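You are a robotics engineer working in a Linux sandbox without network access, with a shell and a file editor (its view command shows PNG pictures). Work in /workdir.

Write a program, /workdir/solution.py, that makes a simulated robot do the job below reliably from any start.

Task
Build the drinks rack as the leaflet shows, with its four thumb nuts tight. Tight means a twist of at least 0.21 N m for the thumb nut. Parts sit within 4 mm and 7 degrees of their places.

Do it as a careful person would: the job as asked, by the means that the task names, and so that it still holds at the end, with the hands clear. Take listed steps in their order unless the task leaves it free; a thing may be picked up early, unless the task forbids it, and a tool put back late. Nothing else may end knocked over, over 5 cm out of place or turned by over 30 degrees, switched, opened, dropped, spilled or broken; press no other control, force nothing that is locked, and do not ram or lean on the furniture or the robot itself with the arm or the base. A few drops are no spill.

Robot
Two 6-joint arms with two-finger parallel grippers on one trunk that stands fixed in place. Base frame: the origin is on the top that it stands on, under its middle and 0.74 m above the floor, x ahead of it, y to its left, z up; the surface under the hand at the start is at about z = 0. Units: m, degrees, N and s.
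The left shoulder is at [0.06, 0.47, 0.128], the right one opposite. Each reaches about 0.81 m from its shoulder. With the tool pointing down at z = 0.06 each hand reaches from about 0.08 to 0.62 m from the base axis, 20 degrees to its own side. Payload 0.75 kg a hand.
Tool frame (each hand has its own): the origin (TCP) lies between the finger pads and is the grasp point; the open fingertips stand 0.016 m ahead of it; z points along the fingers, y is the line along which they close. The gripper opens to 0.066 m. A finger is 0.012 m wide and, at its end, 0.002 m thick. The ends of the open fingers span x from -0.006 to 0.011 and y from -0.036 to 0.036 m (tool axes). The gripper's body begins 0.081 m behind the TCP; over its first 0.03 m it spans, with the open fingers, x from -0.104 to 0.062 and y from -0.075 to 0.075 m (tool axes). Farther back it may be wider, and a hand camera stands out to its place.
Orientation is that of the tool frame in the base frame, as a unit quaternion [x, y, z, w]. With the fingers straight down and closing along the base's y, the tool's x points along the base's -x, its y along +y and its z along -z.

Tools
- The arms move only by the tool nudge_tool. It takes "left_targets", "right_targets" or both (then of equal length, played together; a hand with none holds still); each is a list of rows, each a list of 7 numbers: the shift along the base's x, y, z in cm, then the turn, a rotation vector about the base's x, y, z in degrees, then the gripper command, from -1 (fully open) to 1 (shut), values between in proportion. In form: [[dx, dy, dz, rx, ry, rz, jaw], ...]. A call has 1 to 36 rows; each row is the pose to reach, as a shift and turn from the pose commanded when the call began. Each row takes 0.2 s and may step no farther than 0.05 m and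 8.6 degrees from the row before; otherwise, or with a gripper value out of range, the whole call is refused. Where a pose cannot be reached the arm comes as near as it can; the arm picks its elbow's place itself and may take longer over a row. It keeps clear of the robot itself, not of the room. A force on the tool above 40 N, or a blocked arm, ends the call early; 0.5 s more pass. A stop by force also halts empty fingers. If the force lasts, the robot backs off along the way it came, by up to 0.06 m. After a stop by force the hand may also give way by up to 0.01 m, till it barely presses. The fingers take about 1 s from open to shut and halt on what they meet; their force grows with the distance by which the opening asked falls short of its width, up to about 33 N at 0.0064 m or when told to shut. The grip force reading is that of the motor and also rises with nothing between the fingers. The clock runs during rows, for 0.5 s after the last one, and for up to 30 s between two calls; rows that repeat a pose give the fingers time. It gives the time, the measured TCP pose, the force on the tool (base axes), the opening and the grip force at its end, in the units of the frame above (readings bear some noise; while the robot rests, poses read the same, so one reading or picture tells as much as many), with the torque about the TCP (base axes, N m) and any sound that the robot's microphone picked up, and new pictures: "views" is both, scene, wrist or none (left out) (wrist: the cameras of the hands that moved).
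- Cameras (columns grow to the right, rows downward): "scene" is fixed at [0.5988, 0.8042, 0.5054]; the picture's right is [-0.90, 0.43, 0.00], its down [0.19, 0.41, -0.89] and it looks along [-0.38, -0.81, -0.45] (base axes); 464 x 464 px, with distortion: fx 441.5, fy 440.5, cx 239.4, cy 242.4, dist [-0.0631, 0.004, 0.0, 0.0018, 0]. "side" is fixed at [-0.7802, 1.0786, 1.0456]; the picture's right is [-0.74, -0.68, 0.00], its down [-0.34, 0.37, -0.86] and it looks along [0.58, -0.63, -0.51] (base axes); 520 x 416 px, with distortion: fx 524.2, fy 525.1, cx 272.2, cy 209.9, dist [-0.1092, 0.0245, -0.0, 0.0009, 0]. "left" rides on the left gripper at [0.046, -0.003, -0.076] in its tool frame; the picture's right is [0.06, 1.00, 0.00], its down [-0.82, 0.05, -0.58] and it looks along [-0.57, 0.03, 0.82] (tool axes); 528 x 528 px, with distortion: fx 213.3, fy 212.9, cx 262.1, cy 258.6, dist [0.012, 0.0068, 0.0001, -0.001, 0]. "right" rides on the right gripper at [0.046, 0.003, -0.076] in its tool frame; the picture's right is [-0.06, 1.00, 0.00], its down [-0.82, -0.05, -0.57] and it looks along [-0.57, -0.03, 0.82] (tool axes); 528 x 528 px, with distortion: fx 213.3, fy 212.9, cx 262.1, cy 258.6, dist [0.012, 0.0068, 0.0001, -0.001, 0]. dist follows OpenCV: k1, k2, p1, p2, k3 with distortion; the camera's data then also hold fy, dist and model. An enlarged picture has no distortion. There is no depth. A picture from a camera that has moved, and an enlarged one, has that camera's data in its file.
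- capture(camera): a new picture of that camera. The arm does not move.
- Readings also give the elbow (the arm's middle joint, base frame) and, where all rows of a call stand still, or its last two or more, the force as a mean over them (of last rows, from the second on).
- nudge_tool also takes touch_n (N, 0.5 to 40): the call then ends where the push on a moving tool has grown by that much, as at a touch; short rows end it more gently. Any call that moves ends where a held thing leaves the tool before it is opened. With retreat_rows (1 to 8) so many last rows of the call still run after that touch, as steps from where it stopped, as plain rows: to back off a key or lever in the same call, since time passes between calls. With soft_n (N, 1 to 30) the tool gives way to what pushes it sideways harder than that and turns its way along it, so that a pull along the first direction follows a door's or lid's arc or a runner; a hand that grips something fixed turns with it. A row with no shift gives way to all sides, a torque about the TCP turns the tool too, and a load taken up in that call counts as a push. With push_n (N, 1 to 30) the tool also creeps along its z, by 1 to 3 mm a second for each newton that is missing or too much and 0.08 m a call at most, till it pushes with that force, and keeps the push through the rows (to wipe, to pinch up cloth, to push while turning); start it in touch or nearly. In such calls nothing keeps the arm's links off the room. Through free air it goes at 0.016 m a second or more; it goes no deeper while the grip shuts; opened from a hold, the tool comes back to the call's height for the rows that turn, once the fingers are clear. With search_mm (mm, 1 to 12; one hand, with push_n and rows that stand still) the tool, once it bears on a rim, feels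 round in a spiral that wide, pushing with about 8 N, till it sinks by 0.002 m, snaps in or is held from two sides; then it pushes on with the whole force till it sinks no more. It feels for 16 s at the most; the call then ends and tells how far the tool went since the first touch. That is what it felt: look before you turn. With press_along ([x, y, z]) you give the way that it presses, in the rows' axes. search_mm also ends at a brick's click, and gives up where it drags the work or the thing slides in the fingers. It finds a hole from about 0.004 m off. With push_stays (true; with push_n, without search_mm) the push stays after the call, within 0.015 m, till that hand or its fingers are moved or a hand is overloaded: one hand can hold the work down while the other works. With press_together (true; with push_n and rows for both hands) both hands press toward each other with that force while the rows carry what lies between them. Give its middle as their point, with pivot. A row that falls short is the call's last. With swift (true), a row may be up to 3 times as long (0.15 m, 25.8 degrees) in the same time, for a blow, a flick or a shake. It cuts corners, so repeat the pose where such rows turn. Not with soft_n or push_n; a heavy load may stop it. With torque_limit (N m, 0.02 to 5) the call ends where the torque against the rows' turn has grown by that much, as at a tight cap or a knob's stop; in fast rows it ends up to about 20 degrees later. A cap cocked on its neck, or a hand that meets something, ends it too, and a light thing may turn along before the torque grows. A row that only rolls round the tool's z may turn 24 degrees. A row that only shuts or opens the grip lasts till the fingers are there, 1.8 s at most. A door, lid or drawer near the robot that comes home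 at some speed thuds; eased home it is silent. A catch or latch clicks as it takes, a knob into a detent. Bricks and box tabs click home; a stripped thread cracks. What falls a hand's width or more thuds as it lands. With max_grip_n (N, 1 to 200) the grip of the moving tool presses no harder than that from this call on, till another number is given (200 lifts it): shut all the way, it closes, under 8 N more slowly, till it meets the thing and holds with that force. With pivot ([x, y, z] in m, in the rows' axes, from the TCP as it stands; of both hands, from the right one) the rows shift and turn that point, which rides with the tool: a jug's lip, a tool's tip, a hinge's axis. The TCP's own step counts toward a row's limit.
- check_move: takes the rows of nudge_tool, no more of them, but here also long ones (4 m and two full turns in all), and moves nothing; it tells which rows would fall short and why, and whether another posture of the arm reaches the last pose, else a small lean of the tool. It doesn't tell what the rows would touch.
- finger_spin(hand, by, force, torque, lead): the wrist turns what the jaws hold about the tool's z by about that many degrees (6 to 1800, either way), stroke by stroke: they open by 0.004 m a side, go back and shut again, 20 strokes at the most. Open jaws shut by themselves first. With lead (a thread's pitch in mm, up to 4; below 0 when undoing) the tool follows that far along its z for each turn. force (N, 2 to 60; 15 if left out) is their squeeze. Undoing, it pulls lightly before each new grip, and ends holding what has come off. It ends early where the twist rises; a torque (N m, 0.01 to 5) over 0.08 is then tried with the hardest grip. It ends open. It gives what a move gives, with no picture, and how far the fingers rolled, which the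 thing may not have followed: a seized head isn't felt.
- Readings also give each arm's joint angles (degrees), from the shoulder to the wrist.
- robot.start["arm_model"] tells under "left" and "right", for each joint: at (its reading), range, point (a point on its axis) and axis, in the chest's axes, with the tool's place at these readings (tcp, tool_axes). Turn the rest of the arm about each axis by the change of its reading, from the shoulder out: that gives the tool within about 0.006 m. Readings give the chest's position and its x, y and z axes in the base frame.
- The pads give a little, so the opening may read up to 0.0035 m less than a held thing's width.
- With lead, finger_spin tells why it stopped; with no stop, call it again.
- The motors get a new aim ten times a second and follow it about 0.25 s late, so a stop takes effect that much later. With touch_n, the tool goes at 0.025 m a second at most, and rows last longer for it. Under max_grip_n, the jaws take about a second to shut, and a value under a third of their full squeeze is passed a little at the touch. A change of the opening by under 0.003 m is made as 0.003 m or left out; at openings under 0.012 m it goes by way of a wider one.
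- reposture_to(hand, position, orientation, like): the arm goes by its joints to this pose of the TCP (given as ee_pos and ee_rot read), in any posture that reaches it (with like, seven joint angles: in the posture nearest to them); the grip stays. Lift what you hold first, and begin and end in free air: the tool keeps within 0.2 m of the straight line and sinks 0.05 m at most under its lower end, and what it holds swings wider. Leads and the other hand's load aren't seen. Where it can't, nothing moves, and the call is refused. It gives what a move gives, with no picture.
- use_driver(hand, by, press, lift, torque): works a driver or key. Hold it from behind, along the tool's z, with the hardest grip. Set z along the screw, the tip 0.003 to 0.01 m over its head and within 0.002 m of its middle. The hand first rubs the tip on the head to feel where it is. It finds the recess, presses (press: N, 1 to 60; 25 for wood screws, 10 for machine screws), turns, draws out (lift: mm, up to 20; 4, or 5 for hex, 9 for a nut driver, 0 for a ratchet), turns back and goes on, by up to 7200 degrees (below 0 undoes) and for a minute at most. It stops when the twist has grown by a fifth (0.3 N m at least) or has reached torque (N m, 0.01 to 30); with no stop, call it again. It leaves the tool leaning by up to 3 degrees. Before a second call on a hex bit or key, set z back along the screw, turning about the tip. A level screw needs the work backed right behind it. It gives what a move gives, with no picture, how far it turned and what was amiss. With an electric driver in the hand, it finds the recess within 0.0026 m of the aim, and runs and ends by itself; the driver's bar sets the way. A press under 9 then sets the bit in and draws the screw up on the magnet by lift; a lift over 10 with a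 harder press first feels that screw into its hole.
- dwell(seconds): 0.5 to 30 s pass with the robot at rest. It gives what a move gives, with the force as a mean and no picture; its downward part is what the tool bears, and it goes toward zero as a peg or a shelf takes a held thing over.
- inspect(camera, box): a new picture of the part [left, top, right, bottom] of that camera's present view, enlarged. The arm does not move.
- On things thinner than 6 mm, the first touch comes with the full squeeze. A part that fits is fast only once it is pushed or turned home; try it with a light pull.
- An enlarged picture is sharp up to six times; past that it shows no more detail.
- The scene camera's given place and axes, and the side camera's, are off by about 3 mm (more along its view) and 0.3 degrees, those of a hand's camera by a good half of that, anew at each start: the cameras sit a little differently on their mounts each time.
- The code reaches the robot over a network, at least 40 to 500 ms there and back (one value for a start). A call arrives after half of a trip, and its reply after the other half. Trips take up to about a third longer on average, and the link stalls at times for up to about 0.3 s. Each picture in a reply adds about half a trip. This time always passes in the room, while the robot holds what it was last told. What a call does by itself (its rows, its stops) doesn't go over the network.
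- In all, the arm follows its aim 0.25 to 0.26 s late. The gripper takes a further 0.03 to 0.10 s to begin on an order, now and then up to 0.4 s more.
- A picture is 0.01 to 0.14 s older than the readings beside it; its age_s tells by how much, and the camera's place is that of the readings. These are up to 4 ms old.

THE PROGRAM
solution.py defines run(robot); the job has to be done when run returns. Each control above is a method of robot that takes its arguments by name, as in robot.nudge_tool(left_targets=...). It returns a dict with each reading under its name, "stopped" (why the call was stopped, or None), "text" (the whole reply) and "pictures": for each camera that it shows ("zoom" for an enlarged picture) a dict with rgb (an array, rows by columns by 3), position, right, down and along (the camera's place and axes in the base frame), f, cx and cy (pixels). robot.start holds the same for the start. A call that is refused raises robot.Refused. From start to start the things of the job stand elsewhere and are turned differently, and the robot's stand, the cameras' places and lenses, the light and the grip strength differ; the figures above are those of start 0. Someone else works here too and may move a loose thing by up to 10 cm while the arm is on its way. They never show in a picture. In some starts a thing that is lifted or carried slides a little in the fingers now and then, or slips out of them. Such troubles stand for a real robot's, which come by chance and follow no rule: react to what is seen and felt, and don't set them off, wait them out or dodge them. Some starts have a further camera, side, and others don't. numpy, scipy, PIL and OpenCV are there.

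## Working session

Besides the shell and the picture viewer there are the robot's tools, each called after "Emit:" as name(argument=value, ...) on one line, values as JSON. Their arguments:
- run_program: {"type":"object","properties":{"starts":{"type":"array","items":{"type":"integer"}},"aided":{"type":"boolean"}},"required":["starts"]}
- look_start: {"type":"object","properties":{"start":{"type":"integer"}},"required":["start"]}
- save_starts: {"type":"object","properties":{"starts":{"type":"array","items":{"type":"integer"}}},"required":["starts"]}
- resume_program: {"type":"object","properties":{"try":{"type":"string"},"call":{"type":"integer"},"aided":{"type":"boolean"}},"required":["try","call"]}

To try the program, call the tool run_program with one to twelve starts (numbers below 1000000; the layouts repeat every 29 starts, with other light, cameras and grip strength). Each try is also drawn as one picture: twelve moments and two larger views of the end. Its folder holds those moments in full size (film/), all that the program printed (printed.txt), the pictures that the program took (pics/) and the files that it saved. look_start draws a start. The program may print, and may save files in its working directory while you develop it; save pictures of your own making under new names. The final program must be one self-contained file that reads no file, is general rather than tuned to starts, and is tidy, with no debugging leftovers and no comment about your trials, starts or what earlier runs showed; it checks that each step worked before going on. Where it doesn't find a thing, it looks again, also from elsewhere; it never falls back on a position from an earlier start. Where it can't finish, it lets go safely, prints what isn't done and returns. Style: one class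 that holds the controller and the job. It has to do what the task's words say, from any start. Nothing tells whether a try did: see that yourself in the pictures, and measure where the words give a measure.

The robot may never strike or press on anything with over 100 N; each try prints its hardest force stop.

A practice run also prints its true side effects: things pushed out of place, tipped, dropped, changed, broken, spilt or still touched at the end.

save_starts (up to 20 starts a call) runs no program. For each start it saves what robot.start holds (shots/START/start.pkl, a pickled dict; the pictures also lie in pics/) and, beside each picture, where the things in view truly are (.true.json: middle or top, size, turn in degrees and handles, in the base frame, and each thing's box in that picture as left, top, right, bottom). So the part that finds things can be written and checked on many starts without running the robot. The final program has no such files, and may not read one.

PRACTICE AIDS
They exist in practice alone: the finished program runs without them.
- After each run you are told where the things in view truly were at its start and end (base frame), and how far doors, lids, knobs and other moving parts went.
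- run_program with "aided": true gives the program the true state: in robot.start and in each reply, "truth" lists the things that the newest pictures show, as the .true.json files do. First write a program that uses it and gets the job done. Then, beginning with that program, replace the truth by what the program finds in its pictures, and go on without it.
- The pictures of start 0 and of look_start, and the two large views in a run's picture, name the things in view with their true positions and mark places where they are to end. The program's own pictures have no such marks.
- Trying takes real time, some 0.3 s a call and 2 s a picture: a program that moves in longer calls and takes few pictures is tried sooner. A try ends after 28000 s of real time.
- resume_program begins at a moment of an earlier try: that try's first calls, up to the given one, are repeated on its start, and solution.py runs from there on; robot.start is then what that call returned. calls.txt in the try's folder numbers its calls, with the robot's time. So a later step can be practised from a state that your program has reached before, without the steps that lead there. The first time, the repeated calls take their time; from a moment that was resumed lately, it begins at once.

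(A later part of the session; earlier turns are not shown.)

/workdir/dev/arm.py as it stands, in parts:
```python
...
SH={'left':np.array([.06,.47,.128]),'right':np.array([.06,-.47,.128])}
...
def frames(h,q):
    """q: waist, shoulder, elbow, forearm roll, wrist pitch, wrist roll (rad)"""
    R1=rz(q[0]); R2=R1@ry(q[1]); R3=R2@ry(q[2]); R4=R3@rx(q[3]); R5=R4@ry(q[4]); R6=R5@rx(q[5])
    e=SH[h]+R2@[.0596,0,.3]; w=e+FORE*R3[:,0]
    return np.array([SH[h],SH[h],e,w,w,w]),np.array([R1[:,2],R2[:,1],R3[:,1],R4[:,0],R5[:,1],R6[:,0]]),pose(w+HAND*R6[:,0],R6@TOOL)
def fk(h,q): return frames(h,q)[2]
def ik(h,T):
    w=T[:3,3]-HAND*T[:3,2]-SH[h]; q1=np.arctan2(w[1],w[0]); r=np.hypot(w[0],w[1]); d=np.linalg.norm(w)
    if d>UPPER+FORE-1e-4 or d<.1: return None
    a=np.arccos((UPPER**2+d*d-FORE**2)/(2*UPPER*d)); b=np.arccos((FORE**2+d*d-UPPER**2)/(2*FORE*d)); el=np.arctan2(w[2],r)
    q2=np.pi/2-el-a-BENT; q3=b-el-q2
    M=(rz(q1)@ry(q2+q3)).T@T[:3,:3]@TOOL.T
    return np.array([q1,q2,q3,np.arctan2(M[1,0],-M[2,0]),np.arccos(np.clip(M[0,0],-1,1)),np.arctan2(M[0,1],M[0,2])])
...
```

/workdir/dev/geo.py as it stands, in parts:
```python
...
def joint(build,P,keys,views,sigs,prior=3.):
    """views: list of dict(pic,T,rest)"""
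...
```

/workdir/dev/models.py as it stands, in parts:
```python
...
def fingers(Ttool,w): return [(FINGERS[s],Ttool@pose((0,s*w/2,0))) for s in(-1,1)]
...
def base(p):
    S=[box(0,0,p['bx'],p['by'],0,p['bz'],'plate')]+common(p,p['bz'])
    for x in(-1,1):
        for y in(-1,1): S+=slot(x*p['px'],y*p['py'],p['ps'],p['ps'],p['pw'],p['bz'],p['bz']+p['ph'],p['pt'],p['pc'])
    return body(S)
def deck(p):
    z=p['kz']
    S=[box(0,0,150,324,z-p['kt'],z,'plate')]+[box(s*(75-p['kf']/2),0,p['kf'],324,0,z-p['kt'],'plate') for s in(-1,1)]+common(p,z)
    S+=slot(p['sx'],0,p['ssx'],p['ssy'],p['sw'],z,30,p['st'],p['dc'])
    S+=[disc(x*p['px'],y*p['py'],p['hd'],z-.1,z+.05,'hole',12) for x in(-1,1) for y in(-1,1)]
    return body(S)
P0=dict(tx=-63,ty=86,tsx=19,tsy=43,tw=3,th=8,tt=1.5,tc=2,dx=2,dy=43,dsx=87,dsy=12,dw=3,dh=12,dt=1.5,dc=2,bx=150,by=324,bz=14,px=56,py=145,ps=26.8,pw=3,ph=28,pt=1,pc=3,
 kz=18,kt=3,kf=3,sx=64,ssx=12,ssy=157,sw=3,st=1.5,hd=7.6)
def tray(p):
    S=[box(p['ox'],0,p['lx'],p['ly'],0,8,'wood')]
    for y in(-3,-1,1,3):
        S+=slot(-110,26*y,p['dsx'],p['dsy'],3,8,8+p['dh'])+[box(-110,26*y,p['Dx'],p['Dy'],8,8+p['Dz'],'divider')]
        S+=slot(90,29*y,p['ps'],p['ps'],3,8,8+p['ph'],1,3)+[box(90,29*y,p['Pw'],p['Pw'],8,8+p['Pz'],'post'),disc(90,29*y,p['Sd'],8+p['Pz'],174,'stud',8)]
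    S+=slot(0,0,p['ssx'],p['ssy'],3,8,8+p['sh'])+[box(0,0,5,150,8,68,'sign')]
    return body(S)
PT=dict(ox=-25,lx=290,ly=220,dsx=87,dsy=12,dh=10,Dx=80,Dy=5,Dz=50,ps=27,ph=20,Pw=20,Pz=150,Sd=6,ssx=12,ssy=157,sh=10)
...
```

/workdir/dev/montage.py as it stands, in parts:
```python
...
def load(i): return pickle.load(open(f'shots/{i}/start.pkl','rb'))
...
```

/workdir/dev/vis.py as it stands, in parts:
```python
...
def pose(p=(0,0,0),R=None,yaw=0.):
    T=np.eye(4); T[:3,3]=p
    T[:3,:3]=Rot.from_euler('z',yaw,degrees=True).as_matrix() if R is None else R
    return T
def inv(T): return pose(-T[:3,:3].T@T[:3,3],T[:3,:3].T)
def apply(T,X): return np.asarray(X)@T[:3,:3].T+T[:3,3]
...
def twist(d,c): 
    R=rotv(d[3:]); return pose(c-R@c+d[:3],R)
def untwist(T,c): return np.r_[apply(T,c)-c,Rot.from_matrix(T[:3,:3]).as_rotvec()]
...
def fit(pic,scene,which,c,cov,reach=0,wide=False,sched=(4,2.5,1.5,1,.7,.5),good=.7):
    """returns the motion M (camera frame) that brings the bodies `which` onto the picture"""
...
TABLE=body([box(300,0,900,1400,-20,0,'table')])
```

View /workdir/start0/pics/000_scene.png

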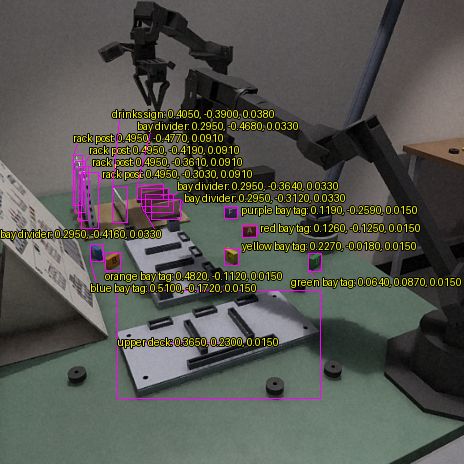

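View /workdir/start0/pics/000_side.png

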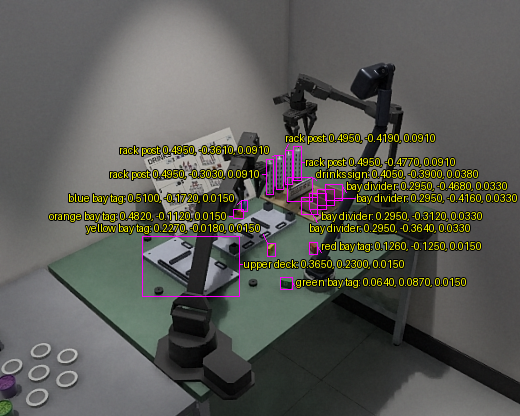

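```bash
cd /workdir/dev; cat > cal3.py <<'EOF'
from models import *
from arm import *
import pickle,sys
BASE,DECK,TRAY=base(P0),deck(P0),tray(PT)
run=sys.argv[1]
L={l['name']:l for l in pickle.load(open(f'/workdir/runs/{run}/log.pkl','rb'))}
st,out=pickle.load(open(f'/workdir/tmp/cal_{run}.pkl','rb'))
tr={t['name']:t for t in st['truth']}; sg=np.array(tr['drinks sign']['centre'])*[1,1,0]; dk=tr['upper deck']
Ts=[pose(sg+[-.04,.33,0]),pose(sg),pose(np.array(dk['centre'])*[1,1,0],yaw=dk['yaw']+90)]
res=[]
for o in out:
    if o['q']<.45: continue
    pic=L[o['name']]['pic']; W=inv(o['true'])
    sc=[(BASE,W@Ts[0]),(TRAY,W@Ts[1]),(DECK,W@Ts[2]),(TABLE,W)]+fingers(inv(o['read'])@o['tool'],.066)
    for k in range(3):
        M,H,q,s=fit(pic,sc,[k],np.zeros(3),np.diag([.01]*3+[.05]*3)**2,12,False,(4,3,2,1.5,1,.7))
        if q>.6 and len(s['u'])>200: res.append(dict(name=o['name'],h=o['h'],k=k,rel=M@W@Ts[k],H=H,q=q,n=len(s['u']),read=o['read'],tool=o['tool'],r=o['r']))
pickle.dump((Ts,res),open(f'/workdir/tmp/cal3_{run}.pkl','wb'))
print(len(res),[(r['name'],r['k'],round(r['q'],2)) for r in res if 'b' not in r['name']])
EOF
export OMP_NUM_THREADS=1; (python3 cal3.py 010_start0 2>/dev/null & python3 cal3.py 010_start3 2>/dev/null; wait; python3 cal3.py 010_start10 2>/dev/null)
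```

```text
108 [('left0', 0, 0.82), ('left1', 0, 0.83), ('left1', 1, 0.79), ('left3', 0, 0.81), ('left3', 2, 0.88), ('left4', 2, 0.77), ('left5', 0, 0.89), ('left5', 1, 0.87), ('left6', 0, 0.77), ('left6', 2, 0.87), ('left7', 0, 0.82), ('left7', 2, 0.77), ('left8', 0, 0.76), ('left8', 2, 0.86), ('left9', 0, 0.83), ('left9', 2, 0.8), ('left10', 0, 0.83), ('left10', 2, 0.79), ('left11', 0, 0.7), ('left11', 2, 0.77), ('left12', 2, 0.78), ('left13', 0, 0.81), ('left13', 2, 0.81), ('left19', 0, 0.8), ('left19', 2, 0.75), ('left22', 2, 0.84), ('left24', 2, 0.82), ('left25', 2, 0.74), ('right0', 0, 0.82), ('right0', 1, 0.9), ('right1', 0, 0.83), ('right1', 1, 0.82), ('right2', 0, 0.78), ('right2', 1, 0.84), ('right3', 0, 0.81), ('right3', 1, 0.77), ('right3', 2, 0.88), ('right5', 0, 0.84), ('right5', 2, 0.9), ('right6', 0, 0.81), ('right6', 1, 0.93), ('right7', 0, 0.84), ('right7', 2, 0.91), ('right8', 0, 0.85), ('right8', 1, 0.87), ('right9', 1, 0.78), ('right10', 0, 0.84), ('right10', 2, 0.93), ('right11', 0, 0.87), ('right12', 0, 0.79), ('right12', 1, 0.76), ('right13', 0, 0.84), ('right13', 2, 0.87), ('right14', 0, 0.82), ('right14', 1, 0.86), ('right15', 0, 0.8), ('right16', 0, 0.84), ('right16', 2, 0.86), ('right17', 0, 0.83), ('right17', 2, 0.87), ('right18', 0, 0.88), ('right18', 1, 0.92), ('right19', 0, 0.84), ('right19', 1, 0.92), ('right20', 0, 0.86), ('right21', 0, 0.72), ('right22', 0, 0.8), ('right22', 1, 0.87), ('right23', 0, 0.79), ('right23', 2, 0.81), ('right24', 0, 0.79), ('right25', 0, 0.83)]
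122 [('left0', 0, 0.84), ('left0', 1, 0.82), ('left1', 0, 0.84), ('left1', 1, 0.81), ('left2', 2, 0.8), ('left3', 0, 0.86), ('left3', 2, 0.9), ('left4', 2, 0.79), ('left5', 0, 0.78), ('left5', 1, 0.9), ('left6', 0, 0.85), ('left6', 2, 0.79), ('left8', 0, 0.8), ('left8', 2, 0.83), ('left9', 0, 0.85), ('left9', 2, 0.74), ('left10', 0, 0.85), ('left10', 2, 0.76), ('left11', 2, 0.75), ('left12', 2, 0.77), ('left13', 0, 0.86), ('left13', 2, 0.85), ('left14', 2, 0.82), ('left15', 2, 0.84), ('left17', 2, 0.75), ('left18', 2, 0.84), ('left19', 0, 0.85), ('left19', 2, 0.72), ('left20', 2, 0.78), ('left21', 2, 0.87), ('left22', 2, 0.85), ('left23', 2, 0.88), ('left24', 2, 0.79), ('left25', 2, 0.75), ('right0', 0, 0.76), ('right0', 1, 0.9), ('right1', 0, 0.84), ('right1', 1, 0.86), ('right2', 0, 0.79), ('right2', 1, 0.87), ('right3', 0, 0.81), ('right3', 1, 0.78), ('right3', 2, 0.88), ('right4', 0, 0.9), ('right5', 0, 0.8), ('right5', 2, 0.87), ('right6', 0, 0.76), ('right6', 1, 0.89), ('right7', 0, 0.87), ('right7', 2, 0.95), ('right8', 0, 0.82), ('right8', 1, 0.86), ('right9', 1, 0.82), ('right10', 0, 0.85), ('right10', 2, 0.96), ('right11', 0, 0.89), ('right12', 1, 0.79), ('right13', 0, 0.89), ('right13', 2, 0.95), ('right14', 0, 0.83), ('right14', 1, 0.84), ('right15', 0, 0.81), ('right16', 0, 0.86), ('right16', 2, 0.88), ('right17', 0, 0.85), ('right17', 2, 0.82), ('right18', 0, 0.86), ('right18', 1, 0.9), ('right19', 0, 0.86), ('right19', 1, 0.95), ('right20', 0, 0.89), ('right20', 2, 0.89), ('right21', 0, 0.84), ('right22', 0, 0.82), ('right22', 1, 0.92), ('right23', 0, 0.83), ('right23', 2, 0.82), ('right24', 0, 0.9), ('right25', 0, 0.74), ('right25', 1, 0.95)]
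119 [('left0', 0, 0.87), ('left0', 1, 0.93), ('left1', 0, 0.78), ('left1', 1, 0.88), ('left2', 0, 0.94), ('left2', 2, 0.79), ('left3', 0, 0.83), ('left3', 1, 0.86), ('left4', 0, 0.85), ('left4', 2, 0.81), ('left5', 0, 0.84), ('left5', 1, 0.9), ('left6', 0, 0.89), ('left6', 2, 0.9), ('left7', 0, 0.91), ('left7', 2, 0.91), ('left8', 0, 0.8), ('left8', 2, 0.82), ('left9', 0, 0.83), ('left9', 2, 0.79), ('left10', 0, 0.82), ('left10', 2, 0.8), ('left11', 0, 0.75), ('left11', 2, 0.84), ('left12', 0, 0.83), ('left12', 2, 0.8), ('left13', 0, 0.79), ('left13', 2, 0.83), ('left14', 2, 0.77), ('left19', 0, 0.83), ('left19', 2, 0.82), ('left20', 2, 0.73), ('left22', 2, 0.83), ('left24', 2, 0.75), ('left25', 2, 0.76), ('right0', 0, 0.75), ('right0', 1, 0.85), ('right1', 0, 0.79), ('right1', 1, 0.82), ('right2', 0, 0.8), ('right2', 1, 0.84), ('right3', 0, 0.81), ('right3', 1, 0.71), ('right3', 2, 0.81), ('right4', 0, 0.92), ('right5', 0, 0.76), ('right5', 1, 0.86), ('right5', 2, 0.88), ('right6', 0, 0.72), ('right6', 1, 0.83), ('right7', 0, 0.83), ('right7', 2, 0.94), ('right8', 0, 0.8), ('right8', 1, 0.84), ('right9', 1, 0.78), ('right10', 0, 0.77), ('right10', 2, 0.89), ('right11', 0, 0.81), ('right12', 1, 0.75), ('right13', 0, 0.82), ('right13', 2, 0.88), ('right14', 0, 0.81), ('right14', 1, 0.77), ('right15', 0, 0.82), ('right15', 1, 0.82), ('right16', 0, 0.89), ('right16', 2, 0.88), ('right17', 0, 0.81), ('right17', 2, 0.82), ('right18', 0, 0.78), ('right18', 1, 0.91), ('right19', 0, 0.79), ('right19', 1, 0.88), ('right20', 0, 0.86), ('right20', 2, 0.88), ('right21', 0, 0.85), ('right22', 0, 0.85), ('right22', 1, 0.91), ('right23', 0, 0.72), ('right23', 2, 0.83), ('right24', 0, 0.85), ('right25', 0, 0.74), ('right25', 1, 0.82)]
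```

```bash
cd /workdir/dev; cat > cal4.py <<'EOF'
from arm import *
import pickle,sys
from scipy.optimize import least_squares
np.set_printoptions(precision=2,suppress=True,linewidth=190)
def torque(h,q):
    P,A,T=frames(h,q); pts=[(.8,P[1]+.7*(P[2]-P[1]),1),(.73,P[2]+.55*(P[3]-P[2]),2),(.9,apply(T,[0.005,0,-.105]),5)]
    return np.array([sum(np.cross(x-P[j],[0,0,-9.81*m])@A[j] for m,x,l in pts if l>=j) for j in range(6)])
groups=dict(off=(6,.04),sag=(6,.02),mount=(6,[.002]*3+[.004]*3),stand=(6,[.003]*3+[.005]*3),base=(6,[.005,.005,.001,1e-5,1e-5,.02]),back=(6,.01),sin=(12,.01),gain=(6,.01))
def run(runname,h,use,show=False):
    Ts,res=pickle.load(open(f'/workdir/tmp/cal3_{runname}.pkl','rb'))
    O=[o for o in res if o['h']==h and 'b' not in o['name']]
    mounts=[inv(o['tool'])@o['read'] for o in O]; mount=pose(np.mean([m[:3,3] for m in mounts],0),Rot.from_matrix([m[:3,:3] for m in mounts]).mean().as_matrix())
    for o in O: o['Q']=ik(h,o['read']@inv(mount))
    O=[o for o in O if o['Q'] is not None]
    for o in O:
        o['tau']=torque(h,o['Q']); C=np.linalg.inv(o['H']+np.eye(6)*1)+np.diag([.0004]*3+[.002]*3)**2; o['S']=np.linalg.cholesky(np.linalg.inv(C)).T
        o['c']=o['rel'][:3,3]
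    sig=np.concatenate([np.ones(groups[g][0])*groups[g][1] for g in use])
    def un(x):
        d={g:np.zeros(groups[g][0]) for g in groups}; i=0
        for g in use: n=groups[g][0]; d[g]=(x*sig)[i:i+n]; i+=n
        return d
    def err(x):
        d=un(x); E=[]
        for o in O:
            q=o['Q']; dq=d['off']+d['sag']*o['tau']+d['back']*np.tanh(o['tau']/.1)+d['sin'][:6]*np.sin(q)+d['sin'][6:]*np.cos(q)+d['gain']*q
            C=twist(d['stand'],SH[h])@fk(h,q+dq)@mount@twist(d['mount'],np.zeros(3))
            Tb=Ts[o['k']]@twist(d['base']*(o['k']==0),np.zeros(3))
            E.append(o['rel']@inv(inv(C)@Tb))
        return E
    def f(x): return np.concatenate([o['S']@untwist(M,np.zeros(3)) for o,M in zip(O,err(x))]+[x])
    r=least_squares(f,np.zeros(len(sig)),loss='soft_l1',f_scale=2,max_nfev=12)
    E=np.array([untwist(M,o['c']) for o,M in zip(O,err(r.x))]); E*=[1000]*3+[57.3]*3
    print(runname,h,use,len(O),'cost',round(r.cost,1),'med',np.median(np.abs(E),0))
    if show:
        for g in use: print('   ',g,un(r.x)[g]*(np.array([1000]*3+[57.3]*3) if g in('mount','stand','base') else 57.3))
    if show>1:
        for o,e in zip(O,E): print(o['name'],o['k'],o['n'],np.degrees(o['Q']).round(0),o['tau'],e)
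if __name__=='__main__':
  for rn in('010_start0','010_start3','010_start10'):
    for h in('right',):
        run(rn,h,['off','sag','mount','base'],1)
        run(rn,h,['off','sag','mount','base','stand'],0)
        run(rn,h,['off','sag','mount','base','back'],1)
        run(rn,h,['off','sag','mount','base','sin'],0)
EOF
export OMP_NUM_THREADS=1; time python3 cal4.py
```

```text
010_start0 right ['off', 'sag', 'mount', 'base'] 46 cost 82.9 med [0.51 0.39 0.47 0.16 0.09 0.11]
    off [ 1.13  0.85 -0.5  -3.27  0.48 -1.55]
    sag [-0.   -0.03 -0.07 -0.48  0.16 -0.13]
    mount [-0.04 -0.01  1.96  0.09 -0.09 -0.08]
    base [-5.49 -5.35  4.1   0.    0.    0.02]
010_start0 right ['off', 'sag', 'mount', 'base', 'stand'] 46 cost 33.6 med [0.15 0.17 0.29 0.1  0.08 0.1 ]
010_start0 right ['off', 'sag', 'mount', 'base', 'back'] 46 cost 80.5 med [0.53 0.34 0.51 0.16 0.1  0.11]
    off [ 1.14  0.79 -0.48 -3.27  0.48 -1.55]
    sag [ 0.   -0.02 -0.07  0.01  0.47 -0.1 ]
    mount [-0.08  0.02  1.98  0.09 -0.09 -0.08]
    base [-5.48 -5.35  4.12  0.    0.    0.02]
    back [-0.    0.05 -0.03 -0.12 -0.06 -0.27]
010_start0 right ['off', 'sag', 'mount', 'base', 'sin'] 46 cost 60.6 med [0.31 0.34 0.43 0.12 0.12 0.1 ]
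010_start3 right ['off', 'sag', 'mount', 'base'] 44 cost 82.5 med [0.37 0.45 0.67 0.15 0.1  0.17]
    off [ 0.26 -0.24 -0.15  0.1  -0.82  0.76]
    sag [ 0.    0.04  0.09 -0.26 -0.13 -0.21]
    mount [-1.37  0.26 -1.19 -0.09 -0.15 -0.08]
    base [-4.96 -5.15  3.93  0.    0.    0.09]
010_start3 right ['off', 'sag', 'mount', 'base', 'stand'] 44 cost 32.5 med [0.18 0.17 0.26 0.13 0.11 0.11]
010_start3 right ['off', 'sag', 'mount', 'base', 'back'] 44 cost 82.0 med [0.36 0.4  0.66 0.15 0.1  0.18]
    off [ 0.26 -0.22 -0.13  0.1  -0.82  0.76]
    sag [ 0.    0.04  0.08 -0.13 -0.03 -0.16]
    mount [-1.37  0.23 -1.16 -0.1  -0.15 -0.08]
    base [-4.95 -5.14  3.93  0.    0.    0.09]
    back [ 0.   -0.01 -0.01 -0.03 -0.02 -0.44]
010_start3 right ['off', 'sag', 'mount', 'base', 'sin'] 44 cost 73.7 med [0.45 0.4  0.57 0.16 0.1  0.16]
010_start10 right ['off', 'sag', 'mount', 'base'] 48 cost 161.2 med [0.67 0.78 0.65 0.24 0.17 0.17]
    off [ 0.53 -1.42  1.41  0.31 -2.74  2.65]
    sag [ 0.    0.08 -0.06  0.55 -0.52 -0.29]
    mount [-1.46 -2.45  0.22 -0.27  0.    0.05]
    base [-4.21 -5.28  4.05  0.    0.    0.09]
010_start10 right ['off', 'sag', 'mount', 'base', 'stand'] 48 cost 165.5 med [0.45 0.8  1.31 0.18 0.14 0.15]
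010_start10 right ['off', 'sag', 'mount', 'base', 'back'] 48 cost 236.5 med [0.54 0.77 1.41 0.22 0.18 0.21]
    off [ 0.5  -1.26  0.48  0.31 -2.99  2.66]
    sag [-0.    0.09  0.22  0.13 -0.29 -0.  ]
    mount [-0.96 -1.6   0.02 -0.15 -0.05  0.01]
    base [-3.96 -4.92  1.07 -0.    0.    0.09]
    back [-0.   -0.08  0.03  0.08 -0.16 -0.01]
010_start10 right ['off', 'sag', 'mount', 'base', 'sin'] 48 cost 145.0 med [0.67 0.51 0.52 0.21 0.2  0.19]
real	0m36.328s
user	0m32.142s
sys	0m0.157s
```

```bash
cd /workdir/dev; cat > cal5.py <<'EOF'
from cal4 import *
groups['base']=(6,[.02,.02,.02,1e-5,1e-5,.02])
import cal4
ls=least_squares
cal4.least_squares=lambda f,x,**k: ls(f,ls(f,x,max_nfev=6).x,**k)
for rn in sys.argv[1:]:
    for h in('right','left'):
        run(rn,h,['off','sag','mount','base','stand'],1)
        run(rn,h,['off','sag','mount','base'],1)
EOF
export OMP_NUM_THREADS=1; python3 cal5.py 010_start0 010_start10 > /tmp/a.txt & python3 cal5.py 010_start3; wait; cat /tmp/a.txt
```

```text
010_start3 right ['off', 'sag', 'mount', 'base', 'stand'] 44 cost 26.8 med [0.19 0.15 0.28 0.13 0.11 0.1 ]
    off [-0.04  0.56  0.1   0.22 -0.92  0.54]
    sag [-0.   -0.   -0.03 -0.06 -0.03 -0.05]
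    mount [-1.66  0.39 -0.42 -0.03 -0.06 -0.02]
    base [-5.13 -4.97  4.01  0.    0.    0.02]
    stand [-3.04  0.12  1.02  0.01 -0.51 -0.  ]
010_start3 right ['off', 'sag', 'mount', 'base'] 44 cost 76.7 med [0.38 0.48 0.66 0.15 0.1  0.17]
    off [ 0.26 -0.25 -0.16  0.1  -0.82  0.76]
    sag [-0.    0.04  0.09 -0.27 -0.13 -0.21]
    mount [-1.37  0.31 -1.22 -0.09 -0.15 -0.07]
    base [-4.97 -5.17  4.07  0.    0.    0.09]
010_start3 left ['off', 'sag', 'mount', 'base', 'stand'] 28 cost 18.1 med [0.21 0.13 0.23 0.14 0.15 0.06]
    off [-0.75 -0.37  0.97  2.52 -2.75  2.23]
    sag [-0.   -0.   -0.15  0.05 -0.08 -0.03]
    mount [ 0.62 -0.3  -0.07 -0.08  0.06  0.06]
    base [-4.62 -4.94  3.51 -0.    0.    0.09]
    stand [-7.45 -2.74 -0.21  0.05  0.25 -0.01]
010_start3 left ['off', 'sag', 'mount', 'base'] 28 cost 58.4 med [0.39 0.58 0.57 0.21 0.13 0.09]
    off [-1.54 -1.71  1.44  2.41 -3.01  1.52]
    sag [ 0.    0.08  0.    0.92 -0.32 -0.17]
    mount [ 0.37 -1.8   1.99 -0.09  0.22  0.16]
    base [-5.01 -4.58  3.4  -0.    0.    0.  ]
010_start0 right ['off', 'sag', 'mount', 'base', 'stand'] 46 cost 27.9 med [0.15 0.18 0.28 0.1  0.08 0.09]
    off [ 0.97  0.05  0.01 -3.24  0.44 -1.67]
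    sag [-0.    0.   -0.07 -0.06  0.05 -0.  ]
    mount [-0.72 -0.26  1.61  0.    0.01 -0.  ]
    base [-4.98 -4.94  4.04  0.    0.    0.01]
    stand [ 0.96  3.2  -0.15 -0.31  0.02  0.01]
010_start0 right ['off', 'sag', 'mount', 'base'] 46 cost 76.7 med [0.51 0.41 0.5  0.16 0.09 0.11]
    off [ 1.13  0.84 -0.5  -3.27  0.48 -1.55]
    sag [-0.   -0.03 -0.07 -0.49  0.16 -0.13]
    mount [-0.05  0.04  1.94  0.1  -0.09 -0.08]
    base [-5.5  -5.37  4.23  0.    0.    0.02]
010_start0 left ['off', 'sag', 'mount', 'base', 'stand'] 34 cost 32.2 med [0.17 0.17 0.28 0.22 0.14 0.08]
    off [-0.26 -0.1   0.6   0.9   1.41  3.02]
    sag [ 0.   -0.01 -0.06  0.16  0.16 -0.12]
    mount [ 1.03  0.13 -4.8  -0.22 -0.09 -0.04]
    base [-4.86 -5.29  3.38 -0.    0.   -0.  ]
    stand [ 6.7  -1.88  2.45  0.07  0.12 -0.  ]
010_start0 left ['off', 'sag', 'mount', 'base'] 34 cost 98.9 med [0.56 0.39 0.43 0.25 0.2  0.12]
    off [ 0.02  2.3  -1.57  1.    1.73  3.3 ]
    sag [-0.   -0.15  0.08 -1.26 -0.17 -0.06]
    mount [ 1.97  2.57 -7.88 -0.19 -0.21 -0.13]
    base [-5.62 -5.36  3.68 -0.   -0.   -0.04]
010_start10 right ['off', 'sag', 'mount', 'base', 'stand'] 48 cost 34.5 med [0.22 0.23 0.36 0.16 0.12 0.11]
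    off [-0.09  0.05  0.2   0.32 -2.77  2.12]
    sag [ 0.   -0.01 -0.01 -0.13 -0.12 -0.09]
    mount [-1.22 -1.56  0.4  -0.2   0.01  0.05]
    base [-4.95 -5.15  4.05  0.    0.   -0.  ]
    stand [-8.17 -1.21  0.81 -0.08 -0.02 -0.  ]
010_start10 right ['off', 'sag', 'mount', 'base'] 48 cost 155.3 med [0.68 0.81 0.61 0.23 0.17 0.17]
    off [ 0.52 -1.42  1.4   0.31 -2.74  2.65]
    sag [-0.    0.08 -0.06  0.55 -0.52 -0.29]
    mount [-1.46 -2.4   0.18 -0.26  0.    0.05]
    base [-4.2  -5.29  4.16  0.    0.    0.09]
010_start10 left ['off', 'sag', 'mount', 'base', 'stand'] 35 cost 34.2 med [0.28 0.13 0.22 0.13 0.11 0.09]
    off [-0.67 -0.17  0.29  1.72 -0.25  1.18]
    sag [-0.    0.    0.01 -0.16 -0.1  -0.47]
    mount [-1.41  0.08  1.97 -0.02 -0.11 -0.04]
    base [-6.   -5.19  3.48 -0.    0.   -0.2 ]
    stand [ 1.34 -2.56 -0.85  0.26 -0.03 -0.01]
010_start10 left ['off', 'sag', 'mount', 'base'] 35 cost 54.5 med [0.36 0.22 0.35 0.15 0.11 0.08]
    off [-0.84  0.71 -1.27  1.88 -0.23  1.08]
    sag [-0.   -0.03  0.26 -0.48 -0.2  -0.28]
    mount [-1.09 -0.16  1.86 -0.05 -0.09 -0.04]
    base [-6.54 -4.9   3.74 -0.    0.   -0.27]
```

```bash
cd /workdir/dev; head -c 900 ../runs/010_start0/printed.txt; head -c 1200 ../runs/010_start0/calls.txt; python3 - <<'EOF'
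import pickle,numpy as np
L=pickle.load(open('/workdir/runs/010_start0/log.pkl','rb'))
l=L[50]; print({k:v for k,v in l['pic'].items() if k!='rgb'}); print(l['read']['text']); print(l['read']['right_ee_rot'],l['read']['right_joint angles'], l['read'].keys())
print(L[0]['start']['arm_model']['right'])
EOF
```

```text
right [ 0.3 -0.4  0.3] [0.3004, -0.3994, 0.3017] [0.0, 1.0, 0.0, -0.004] [2.3, 0.9, 2.3] None 1.5 []
left [0.3884 0.033  0.1498] [0.3866, 0.0335, 0.1477] [0.531, 0.785, -0.192, 0.256] [3.5, -2.3, 0.9] None 4.6 []
left [0.3325 0.0087 0.2355] [0.3329, 0.0117, 0.2295] [0.558, 0.791, -0.158, 0.195] [-1.5, 2.4, -2.2] None 7.8 []
left [0.3777 0.2297 0.1345] [0.3761, 0.228, 0.1438] [-0.497, 0.867, -0.023, -0.022] [-0.3, 0.3, 0.1] None 14.2 []
left [ 0.2391 -0.0142  0.261 ] [0.2382, -0.0133, 0.2633] [0.132, 0.98, -0.021, 0.145] [-1.3, 5.6, -3.5] None 19.0 []
left [0.3525 0.2717 0.2308] [0.3525, 0.2702, 0.2355] [0.232, 0.97, -0.028, 0.073] [3.5, -2.7, 1.6] None 23.2 []
left [ 0.2803 -0.0836  0.2694] [0.281, -0.0813, 0.2665] [0.472, 0.819, -0.172, 0.279] [-1.5, 5.3, -3.4] None 27.8 []
left [0.4096 0.1043 0.1653] [0.4072, 0.1049, 0.17] [-0.435, 0.894, -0.052, -0.096] [-2.4, 2.3, -1.3] None 33.8 []
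1 1.5 s nudge_tool
2 4.6 s nudge_tool
3 5.7 s dwell
4 5.9 s inspect
5 7.8 s nudge_tool
6 8.9 s dwell
7 9.1 s inspect
8 14.2 s nudge_tool
9 15.4 s dwell
10 15.6 s inspect
11 19.0 s nudge_tool
12 20.2 s dwell
13 20.4 s inspect
14 23.2 s nudge_tool
15 24.4 s dwell
16 24.6 s inspect
17 27.8 s nudge_tool
18 29.0 s dwell
19 29.2 s inspect
20 33.8 s nudge_tool
21 35.0 s dwell
22 35.2 s inspect
23 36.7 s nudge_tool
24 37.9 s dwell
25 38.0 s inspect
26 40.1 s nudge_tool
27 41.2 s dwell
28 41.5 s inspect
29 42.7 s nudge_tool
30 43.6 s nudge_tool
31 44.8 s dwell
32 44.9 s inspect
33 46.2 s nudge_tool
34 47.1 s nudge_tool
35 48.3 s dwell
36 48.4 s inspect
37 49.7 s nudge_tool
38 50.6 s nudge_tool
39 51.8 s dwell
40 52.0 s inspect
41 53.2 s nudge_tool
42 54.1 s nudge_tool
43 55.3 s dwell
44 55.5 s inspect
45 56.8 s nudge_tool
46 57.7 s nudge_tool
47 58.9 s dwell
48 59.0 s inspect
49 60.3 s nudge_tool
50 61.2 s nudge_tool
51 62.4 s dwell
52 62.6 s inspect
53 65.4 s nudge_tool
54 66.6 s dwell
55 66.8 s inspect
56 68.1 s nudge_tool
57 69.2 s dwell
58 69.4 s inspect
59 72.1 s nudge_tool
60 73.3 s dwell
61 73.5 s inspect
62 74.9 s nudge_tool
63 76.1 s dwell
64 76.3 s inspect
65 78.4 s nudge_tool
66 {'position': array([ 0.2104, -0.2869,  0.3342]), 'right': array([-0.5561,  0.8301,  0.0413]), 'down': array([0.6041, 0.3696, 0.7061]), 'along': array([ 0.5708,  0.4175, -0.707 ]), 'f': 289.1, 'cx': 260.8, 'cy': 341.7, 'age_s': 0.033}
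time_s: 211.7
left_ee_pos: [0.3539, 0.4367, 0.3331]
left_ee_rot: [0.745, -0.651, -0.116, 0.083]
left_ft_force: [-0.9, 0.6, -0.5]
left_mean force: [-0.6, 0.12, -0.42]
left_ft_torque: [0.04, 0.01, -0.01]
left_gripper_width: 0.066
left_finger_force: 0.1
left_joint angles: [6.3, 1.8, 0.0, 69.0, 0.3, 125.6, 104.1]
left_elbow: [0.128, 0.462, 0.426]
right_ee_pos: [0.2583, -0.2517, 0.2679]
right_ee_rot: [-0.316, 0.945, 0.042, 0.078]
right_ft_force: [1.4, 3.8, 2.2]
right_mean force: [1.88, 2.72, 1.49]
right_ft_torque: [0.02, -0.05, -0.05]
right_gripper_width: 0.066
right_finger_force: 0.0
right_joint angles: [47.8, -18.4, 0.0, 102.1, -0.1, 86.2, 10.8]
right_elbow: [0.034, -0.4982, 0.4312]
chest position: [0.0, -0.0, 0.1279]
chest axes: [[1.0, 0.0, 0.0], [0.0, 1.0, 0.0], [0.0, 0.0, 1.0]]
[-0.316, 0.945, 0.042, 0.078] [47.8, -18.4, 0.0, 102.1, -0.1, 86.2, 10.8] dict_keys(['stopped', 'text', 'time_s', 'left_ee_pos', 'left_ee_rot', 'left_ft_force', 'left_mean force', 'left_ft_torque', 'left_gripper_width', 'left_finger_force', 'left_joint angles', 'left_elbow', 'right_ee_pos', 'right_ee_rot', 'right_ft_force', 'right_mean force', 'right_ft_torque', 'right_gripper_width', 'right_finger_force', 'right_joint angles', 'right_elbow', 'chest position', 'chest axes', 'truth'])
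{'at': [37.37, -3.09, 0.0, 72.75, 0.01, 111.32, 37.1], 'range': [[-175.0, 175.0], [-104.0, 70.0], [0.0, 0.0], [2.0, 178.0], [-175.0, 175.0], [-105.0, 126.0], [-175.0, 175.0]], 'point': [[0.06, -0.47, -0.048], [0.06, -0.47, 0.0], [0.06, -0.47, 0.0], [0.0944, -0.4437, 0.3028], [0.2434, -0.3299, 0.3723], [0.318, -0.273, 0.4071], [0.3165, -0.2741, 0.3023]], 'axis': [[0.0, 0.0, 1.0], [-0.6069, 0.7948, 0.0], [0.0, 0.0, 0.0], [-0.6069, 0.7948, 0.0], [0.7452, 0.5691, 0.3475], [-0.607, 0.7947, 0.0001], [-0.0137, -0.0103, -0.9999]], 'slides': [False, False, False, False, False, False, False], 'tcp': [0.3153, -0.2751, 0.2074], 'tool_axes': [[-0.9999, -0.0038, 0.0129], [-0.0039, 0.9999, -0.0103], [-0.0129, -0.0103, -0.9999]]}
```

```bash
cd /workdir; cat > dev/geom.py <<'EOF'
import cv2
import numpy as np
from types import SimpleNamespace as Record
from scipy.spatial import ConvexHull
from scipy.spatial.transform import Rotation

MM, DEG = 1e-3, np.pi / 180
UP = np.array([0., 0., 1.])


# ---------------------------------------------------------------- poses

def turn(vector):
    return cv2.Rodrigues(np.asarray(vector, float))[0]


def turn_of(matrix):
    return Rotation.from_matrix(matrix[:3, :3]).as_rotvec()


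def pose(place=(0, 0, 0), axes=None):
    T = np.eye(4)
    T[:3, 3] = place
    if axes is not None:
        T[:3, :3] = axes
    return T


def spin(axis, angle):
    """Rotation matrix about the x, y or z axis (0, 1, 2)."""
    R, i, j = np.eye(3), (axis + 1) % 3, (axis + 2) % 3
    R[i, i] = R[j, j] = np.cos(angle)
    R[j, i] = np.sin(angle)
    R[i, j] = -R[j, i]
    return R


def inverse(T):
    return pose(-T[:3, :3].T @ T[:3, 3], T[:3, :3].T)


def apply(T, points):
    return np.asarray(points) @ T[:3, :3].T + T[:3, 3]


def twist(step, centre=np.zeros(3)):
    """The motion that turns by step[3:] about centre and shifts by step[:3]."""
    R = turn(step[3:])
    return pose(centre - R @ centre + step[:3], R)


def untwist(T, centre=np.zeros(3)):
    return np.r_[apply(T, centre) - centre, turn_of(T)]


def raised(T, height):
    return pose(height * UP) @ T


def pointing(yaw, tilt):
    """Tool axes with the fingers down, then leaned forward by tilt and turned by yaw."""
    return spin(2, yaw) @ spin(1, np.pi - tilt)


# ---------------------------------------------------------------- arm

UPPER_ARM, FOREARM, HAND = np.array([.0596, 0, .3]), .3, .1998
TOOL_AXES = spin(1, np.pi / 2)
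JOINT_AXES = (2, 1, 1, 0, 1, 0)


def links(q):
    """Frames of the six links and of the tool, from the shoulder."""
    frames, T = [], np.eye(4)
    for offset, axis, angle in zip((0, 0, UPPER_ARM, (FOREARM, 0, 0), 0, 0), JOINT_AXES, q):
        T = T @ pose(offset, spin(axis, angle))
        frames.append(T)
    return frames + [T @ pose((HAND, 0, 0), TOOL_AXES)]


def joints_for(T):
    """Joint angles (elbow up) for a tool pose given from the shoulder, or None."""
    wrist, upper = T[:3, 3] - HAND * T[:3, 2], np.hypot(UPPER_ARM[0], UPPER_ARM[2])
    span = np.sqrt(wrist @ wrist)
    if not .1 < span < upper + FOREARM - 1e-4:
        return None
    waist, rise = np.arctan2(wrist[1], wrist[0]), np.arcsin(wrist[2] / span)
    shoulder = (np.arcsin((upper ** 2 + span ** 2 - FOREARM ** 2) / (2 * upper * span))
                - rise - np.arctan2(UPPER_ARM[0], UPPER_ARM[2]))
    slope = np.arccos((FOREARM ** 2 + span ** 2 - upper ** 2) / (2 * FOREARM * span)) - rise
    M = (spin(2, waist) @ spin(1, slope)).T @ T[:3, :3] @ TOOL_AXES.T
    return np.array([waist, shoulder, slope - shoulder, np.arctan2(M[1, 0], -M[2, 0]),
                     np.arccos(np.clip(M[0, 0], -1, 1)), np.arctan2(M[0, 1], M[0, 2])])


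def jacobian(q):
    frames = links(q)
    axes = np.array([T[:3, axis] for T, axis in zip(frames, JOINT_AXES)])
    levers = frames[6][:3, 3] - np.array([T[:3, 3] for T in frames[:6]])
    return np.c_[np.cross(axes, levers), axes].T


def gravity(q):
    """Rough torque of the arm's own weight on each joint."""
    frames = links(q)
    torque = np.zeros(6)
    for link, mass, centre in ((1, .8, (.02, 0, .226)), (2, .74, (.19, 0, 0)), (5, .8, (.09, 0, .015))):
        at = apply(frames[link], centre)
        for j in range(link + 1):
            lever, axis = at - frames[j][:3, 3], frames[j][:3, JOINT_AXES[j]]
            torque[j] += 9.81 * mass * (lever[0] * axis[1] - lever[1] * axis[0])
    return torque
EOF
cat > solution.py <<'EOF'
import sys; sys.path.insert(0,'/workdir/dev')
from geom import *
import pickle
SH={'left':np.array([.06,.47,.128]),'right':np.array([.06,-.47,.128])}
def fk(h,q): return pose(SH[h])@links(q)[6]
def ik(h,T): return joints_for(pose(-SH[h])@T)
def rd(r,h): return ik(h,pose(r[h+'_ee_pos'],Rotation.from_quat(r[h+'_ee_rot']).as_matrix()))
def run(robot):
    rng=np.random.default_rng(2); H=('left','right'); aim={h:rd(robot.start,h) for h in H}; log=[]
    def go(Q,n=None,hold=0):
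        if n is None: n=int(max(max(np.abs(Q[h]-aim[h]).sum()/(7*DEG) for h in H),0))+1
        rows={}
        for h in H:
            T0=fk(h,aim[h]); R=[]
            for k in list(range(1,n+1))+[n]*hold:
                T=fk(h,aim[h]+(Q[h]-aim[h])*k/n); R.append(list(100*(T-T0)[:3,3])+list(turn_of(T@inverse(T0))/DEG)+[-1])
            rows[h+'_targets']=R
        r=robot.nudge_tool(views='none',**rows)
        if 'reach' in r['text']: print(r['text'][:300])
        for h in H: aim[h]=Q[h].copy()
        log.append(dict(t=r['time_s'],aim=dict(aim),q={h:rd(r,h) for h in H},F={h:r[h+'_ft_force'] for h in H})); return r
    go({h:ik(h,pose([.3,s*.3,.3],pointing(0,0))) for h,s in zip(H,(1,-1))})
    for k in range(14):
        Q={}
        for h,s in zip(H,(1,-1)):
            while 1:
                q=ik(h,pose([rng.uniform(.15,.42),s*rng.uniform(.16,.45),rng.uniform(.25,.33)],pointing(rng.uniform(-1,1),rng.uniform(0,.7))))
                if q is not None and .5<q[4]<2.05 and abs(q[3])<1.4 and abs(q[5])<2.5 and np.abs(q-aim[h]).sum()<240*DEG and q[2]<1.3: break
            Q[h]=q
        go(Q); 
        for m in range(6):
            a=(2,2,1,.5,.3,.3)[m]
            go({h:aim[h]+rng.choice([-1,1],6)*rng.uniform(.5,1,6)*a*DEG for h in H},n=2)
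            if k%4==0 and m in(0,5): go(dict(aim),n=1); go(dict(aim),n=10)
    pickle.dump(log,open('log.pkl','wb'))
EOF
```

```text
(no output)
```

Emit:
run_program(starts=[0,5])

```text
start 0: the program ran to its end; ended at 196 s after 115 calls; force stops 0; side effects: none; picture: runs/011_start0/film.png
truly, at the start (base frame, m): upper deck middle [0.365, 0.23, 0.015], turned 0.0 degrees; rack post middle [0.495, -0.303, 0.091], turned -90.0 degrees; bay divider middle [0.295, -0.312, 0.033], turned -90.0 degrees; rack post middle [0.495, -0.361, 0.091], turned -90.0 degrees; bay divider middle [0.295, -0.364, 0.033], turned -90.0 degrees; rack post middle [0.495, -0.419, 0.091], turned -90.0 degrees; bay divider middle [0.295, -0.416, 0.033], turned -90.0 degrees; rack post middle [0.495, -0.477, 0.091], turned -90.0 degrees; bay divider middle [0.295, -0.468, 0.033], turned -90.0 degrees; red bay tag middle [0.126, -0.125, 0.015], turned 159.0 degrees; orange bay tag middle [0.482, -0.112, 0.015], turned -145.0 degrees; yellow bay tag middle [0.227, -0.018, 0.015], turned 105.0 degrees; green bay tag middle [0.064, 0.087, 0.015], turned 23.0 degrees; blue bay tag middle [0.51, -0.172, 0.015], turned -69.0 degrees; purple bay tag middle [0.119, -0.259, 0.015], turned 146.0 degrees; drinks sign middle [0.405, -0.39, 0.038], turned -90.0 degrees
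truly, at the end (base frame, m): upper deck middle [0.365, 0.23, 0.015], turned 0.0 degrees; rack post middle [0.495, -0.303, 0.091], turned -90.0 degrees; bay divider middle [0.295, -0.312, 0.033], turned -90.0 degrees; rack post middle [0.495, -0.361, 0.091], turned -90.0 degrees; bay divider middle [0.295, -0.364, 0.033], turned -90.0 degrees; rack post middle [0.495, -0.419, 0.091], turned -90.0 degrees; bay divider middle [0.295, -0.416, 0.033], turned -90.0 degrees; rack post middle [0.495, -0.477, 0.091], turned -90.0 degrees; bay divider middle [0.295, -0.468, 0.033], turned -90.0 degrees; red bay tag middle [0.126, -0.125, 0.015], turned 159.0 degrees; orange bay tag middle [0.482, -0.112, 0.015], turned -145.0 degrees; yellow bay tag middle [0.227, -0.018, 0.015], turned 105.0 degrees; green bay tag middle [0.064, 0.087, 0.015], turned 23.0 degrees; blue bay tag middle [0.51, -0.172, 0.015], turned -69.0 degrees; purple bay tag middle [0.119, -0.259, 0.015], turned 146.0 degrees; drinks sign middle [0.405, -0.39, 0.038], turned -90.0 degrees

start 5: the program ran to its end; ended at 195 s after 115 calls; force stops 0; side effects: none; picture: runs/011_start5/film.png
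truly, at the start (base frame, m): upper deck middle [0.343, 0.265, 0.015], turned -3.0 degrees; rack post middle [0.495, -0.253, 0.091], turned -90.0 degrees; bay divider middle [0.295, -0.262, 0.033], turned -90.0 degrees; rack post middle [0.495, -0.311, 0.091], turned -90.0 degrees; bay divider middle [0.295, -0.314, 0.033], turned -90.0 degrees; rack post middle [0.495, -0.369, 0.091], turned -90.0 degrees; bay divider middle [0.295, -0.366, 0.033], turned -90.0 degrees; rack post middle [0.495, -0.427, 0.091], turned -90.0 degrees; bay divider middle [0.295, -0.418, 0.033], turned -90.0 degrees; red bay tag middle [0.13, -0.367, 0.015], turned 141.0 degrees; orange bay tag middle [0.129, -0.119, 0.015], turned -174.0 degrees; yellow bay tag middle [0.182, -0.012, 0.015], turned -79.0 degrees; green bay tag middle [0.495, 0.018, 0.015], turned 72.0 degrees; blue bay tag middle [0.203, -0.066, 0.015], turned -97.0 degrees; purple bay tag middle [0.471, -0.049, 0.015], turned -130.0 degrees; drinks sign middle [0.405, -0.34, 0.038], turned -90.0 degrees
truly, at the end (base frame, m): upper deck middle [0.343, 0.265, 0.015], turned -3.0 degrees; rack post middle [0.495, -0.253, 0.091], turned -90.0 degrees; bay divider middle [0.295, -0.262, 0.033], turned -90.0 degrees; rack post middle [0.495, -0.311, 0.091], turned -90.0 degrees; bay divider middle [0.295, -0.314, 0.033], turned -90.0 degrees; rack post middle [0.495, -0.369, 0.091], turned -90.0 degrees; bay divider middle [0.295, -0.366, 0.033], turned -90.0 degrees; rack post middle [0.495, -0.427, 0.091], turned -90.0 degrees; bay divider middle [0.295, -0.418, 0.033], turned -90.0 degrees; red bay tag middle [0.13, -0.367, 0.015], turned 141.0 degrees; orange bay tag middle [0.129, -0.119, 0.015], turned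 -174.0 degrees; yellow bay tag middle [0.182, -0.012, 0.015], turned -79.0 degrees; green bay tag middle [0.495, 0.018, 0.015], turned 72.0 degrees; blue bay tag middle [0.203, -0.066, 0.015], turned -97.0 degrees; purple bay tag middle [0.471, -0.049, 0.015], turned -130.0 degrees; drinks sign middle [0.405, -0.34, 0.038], turned -90.0 degrees
```

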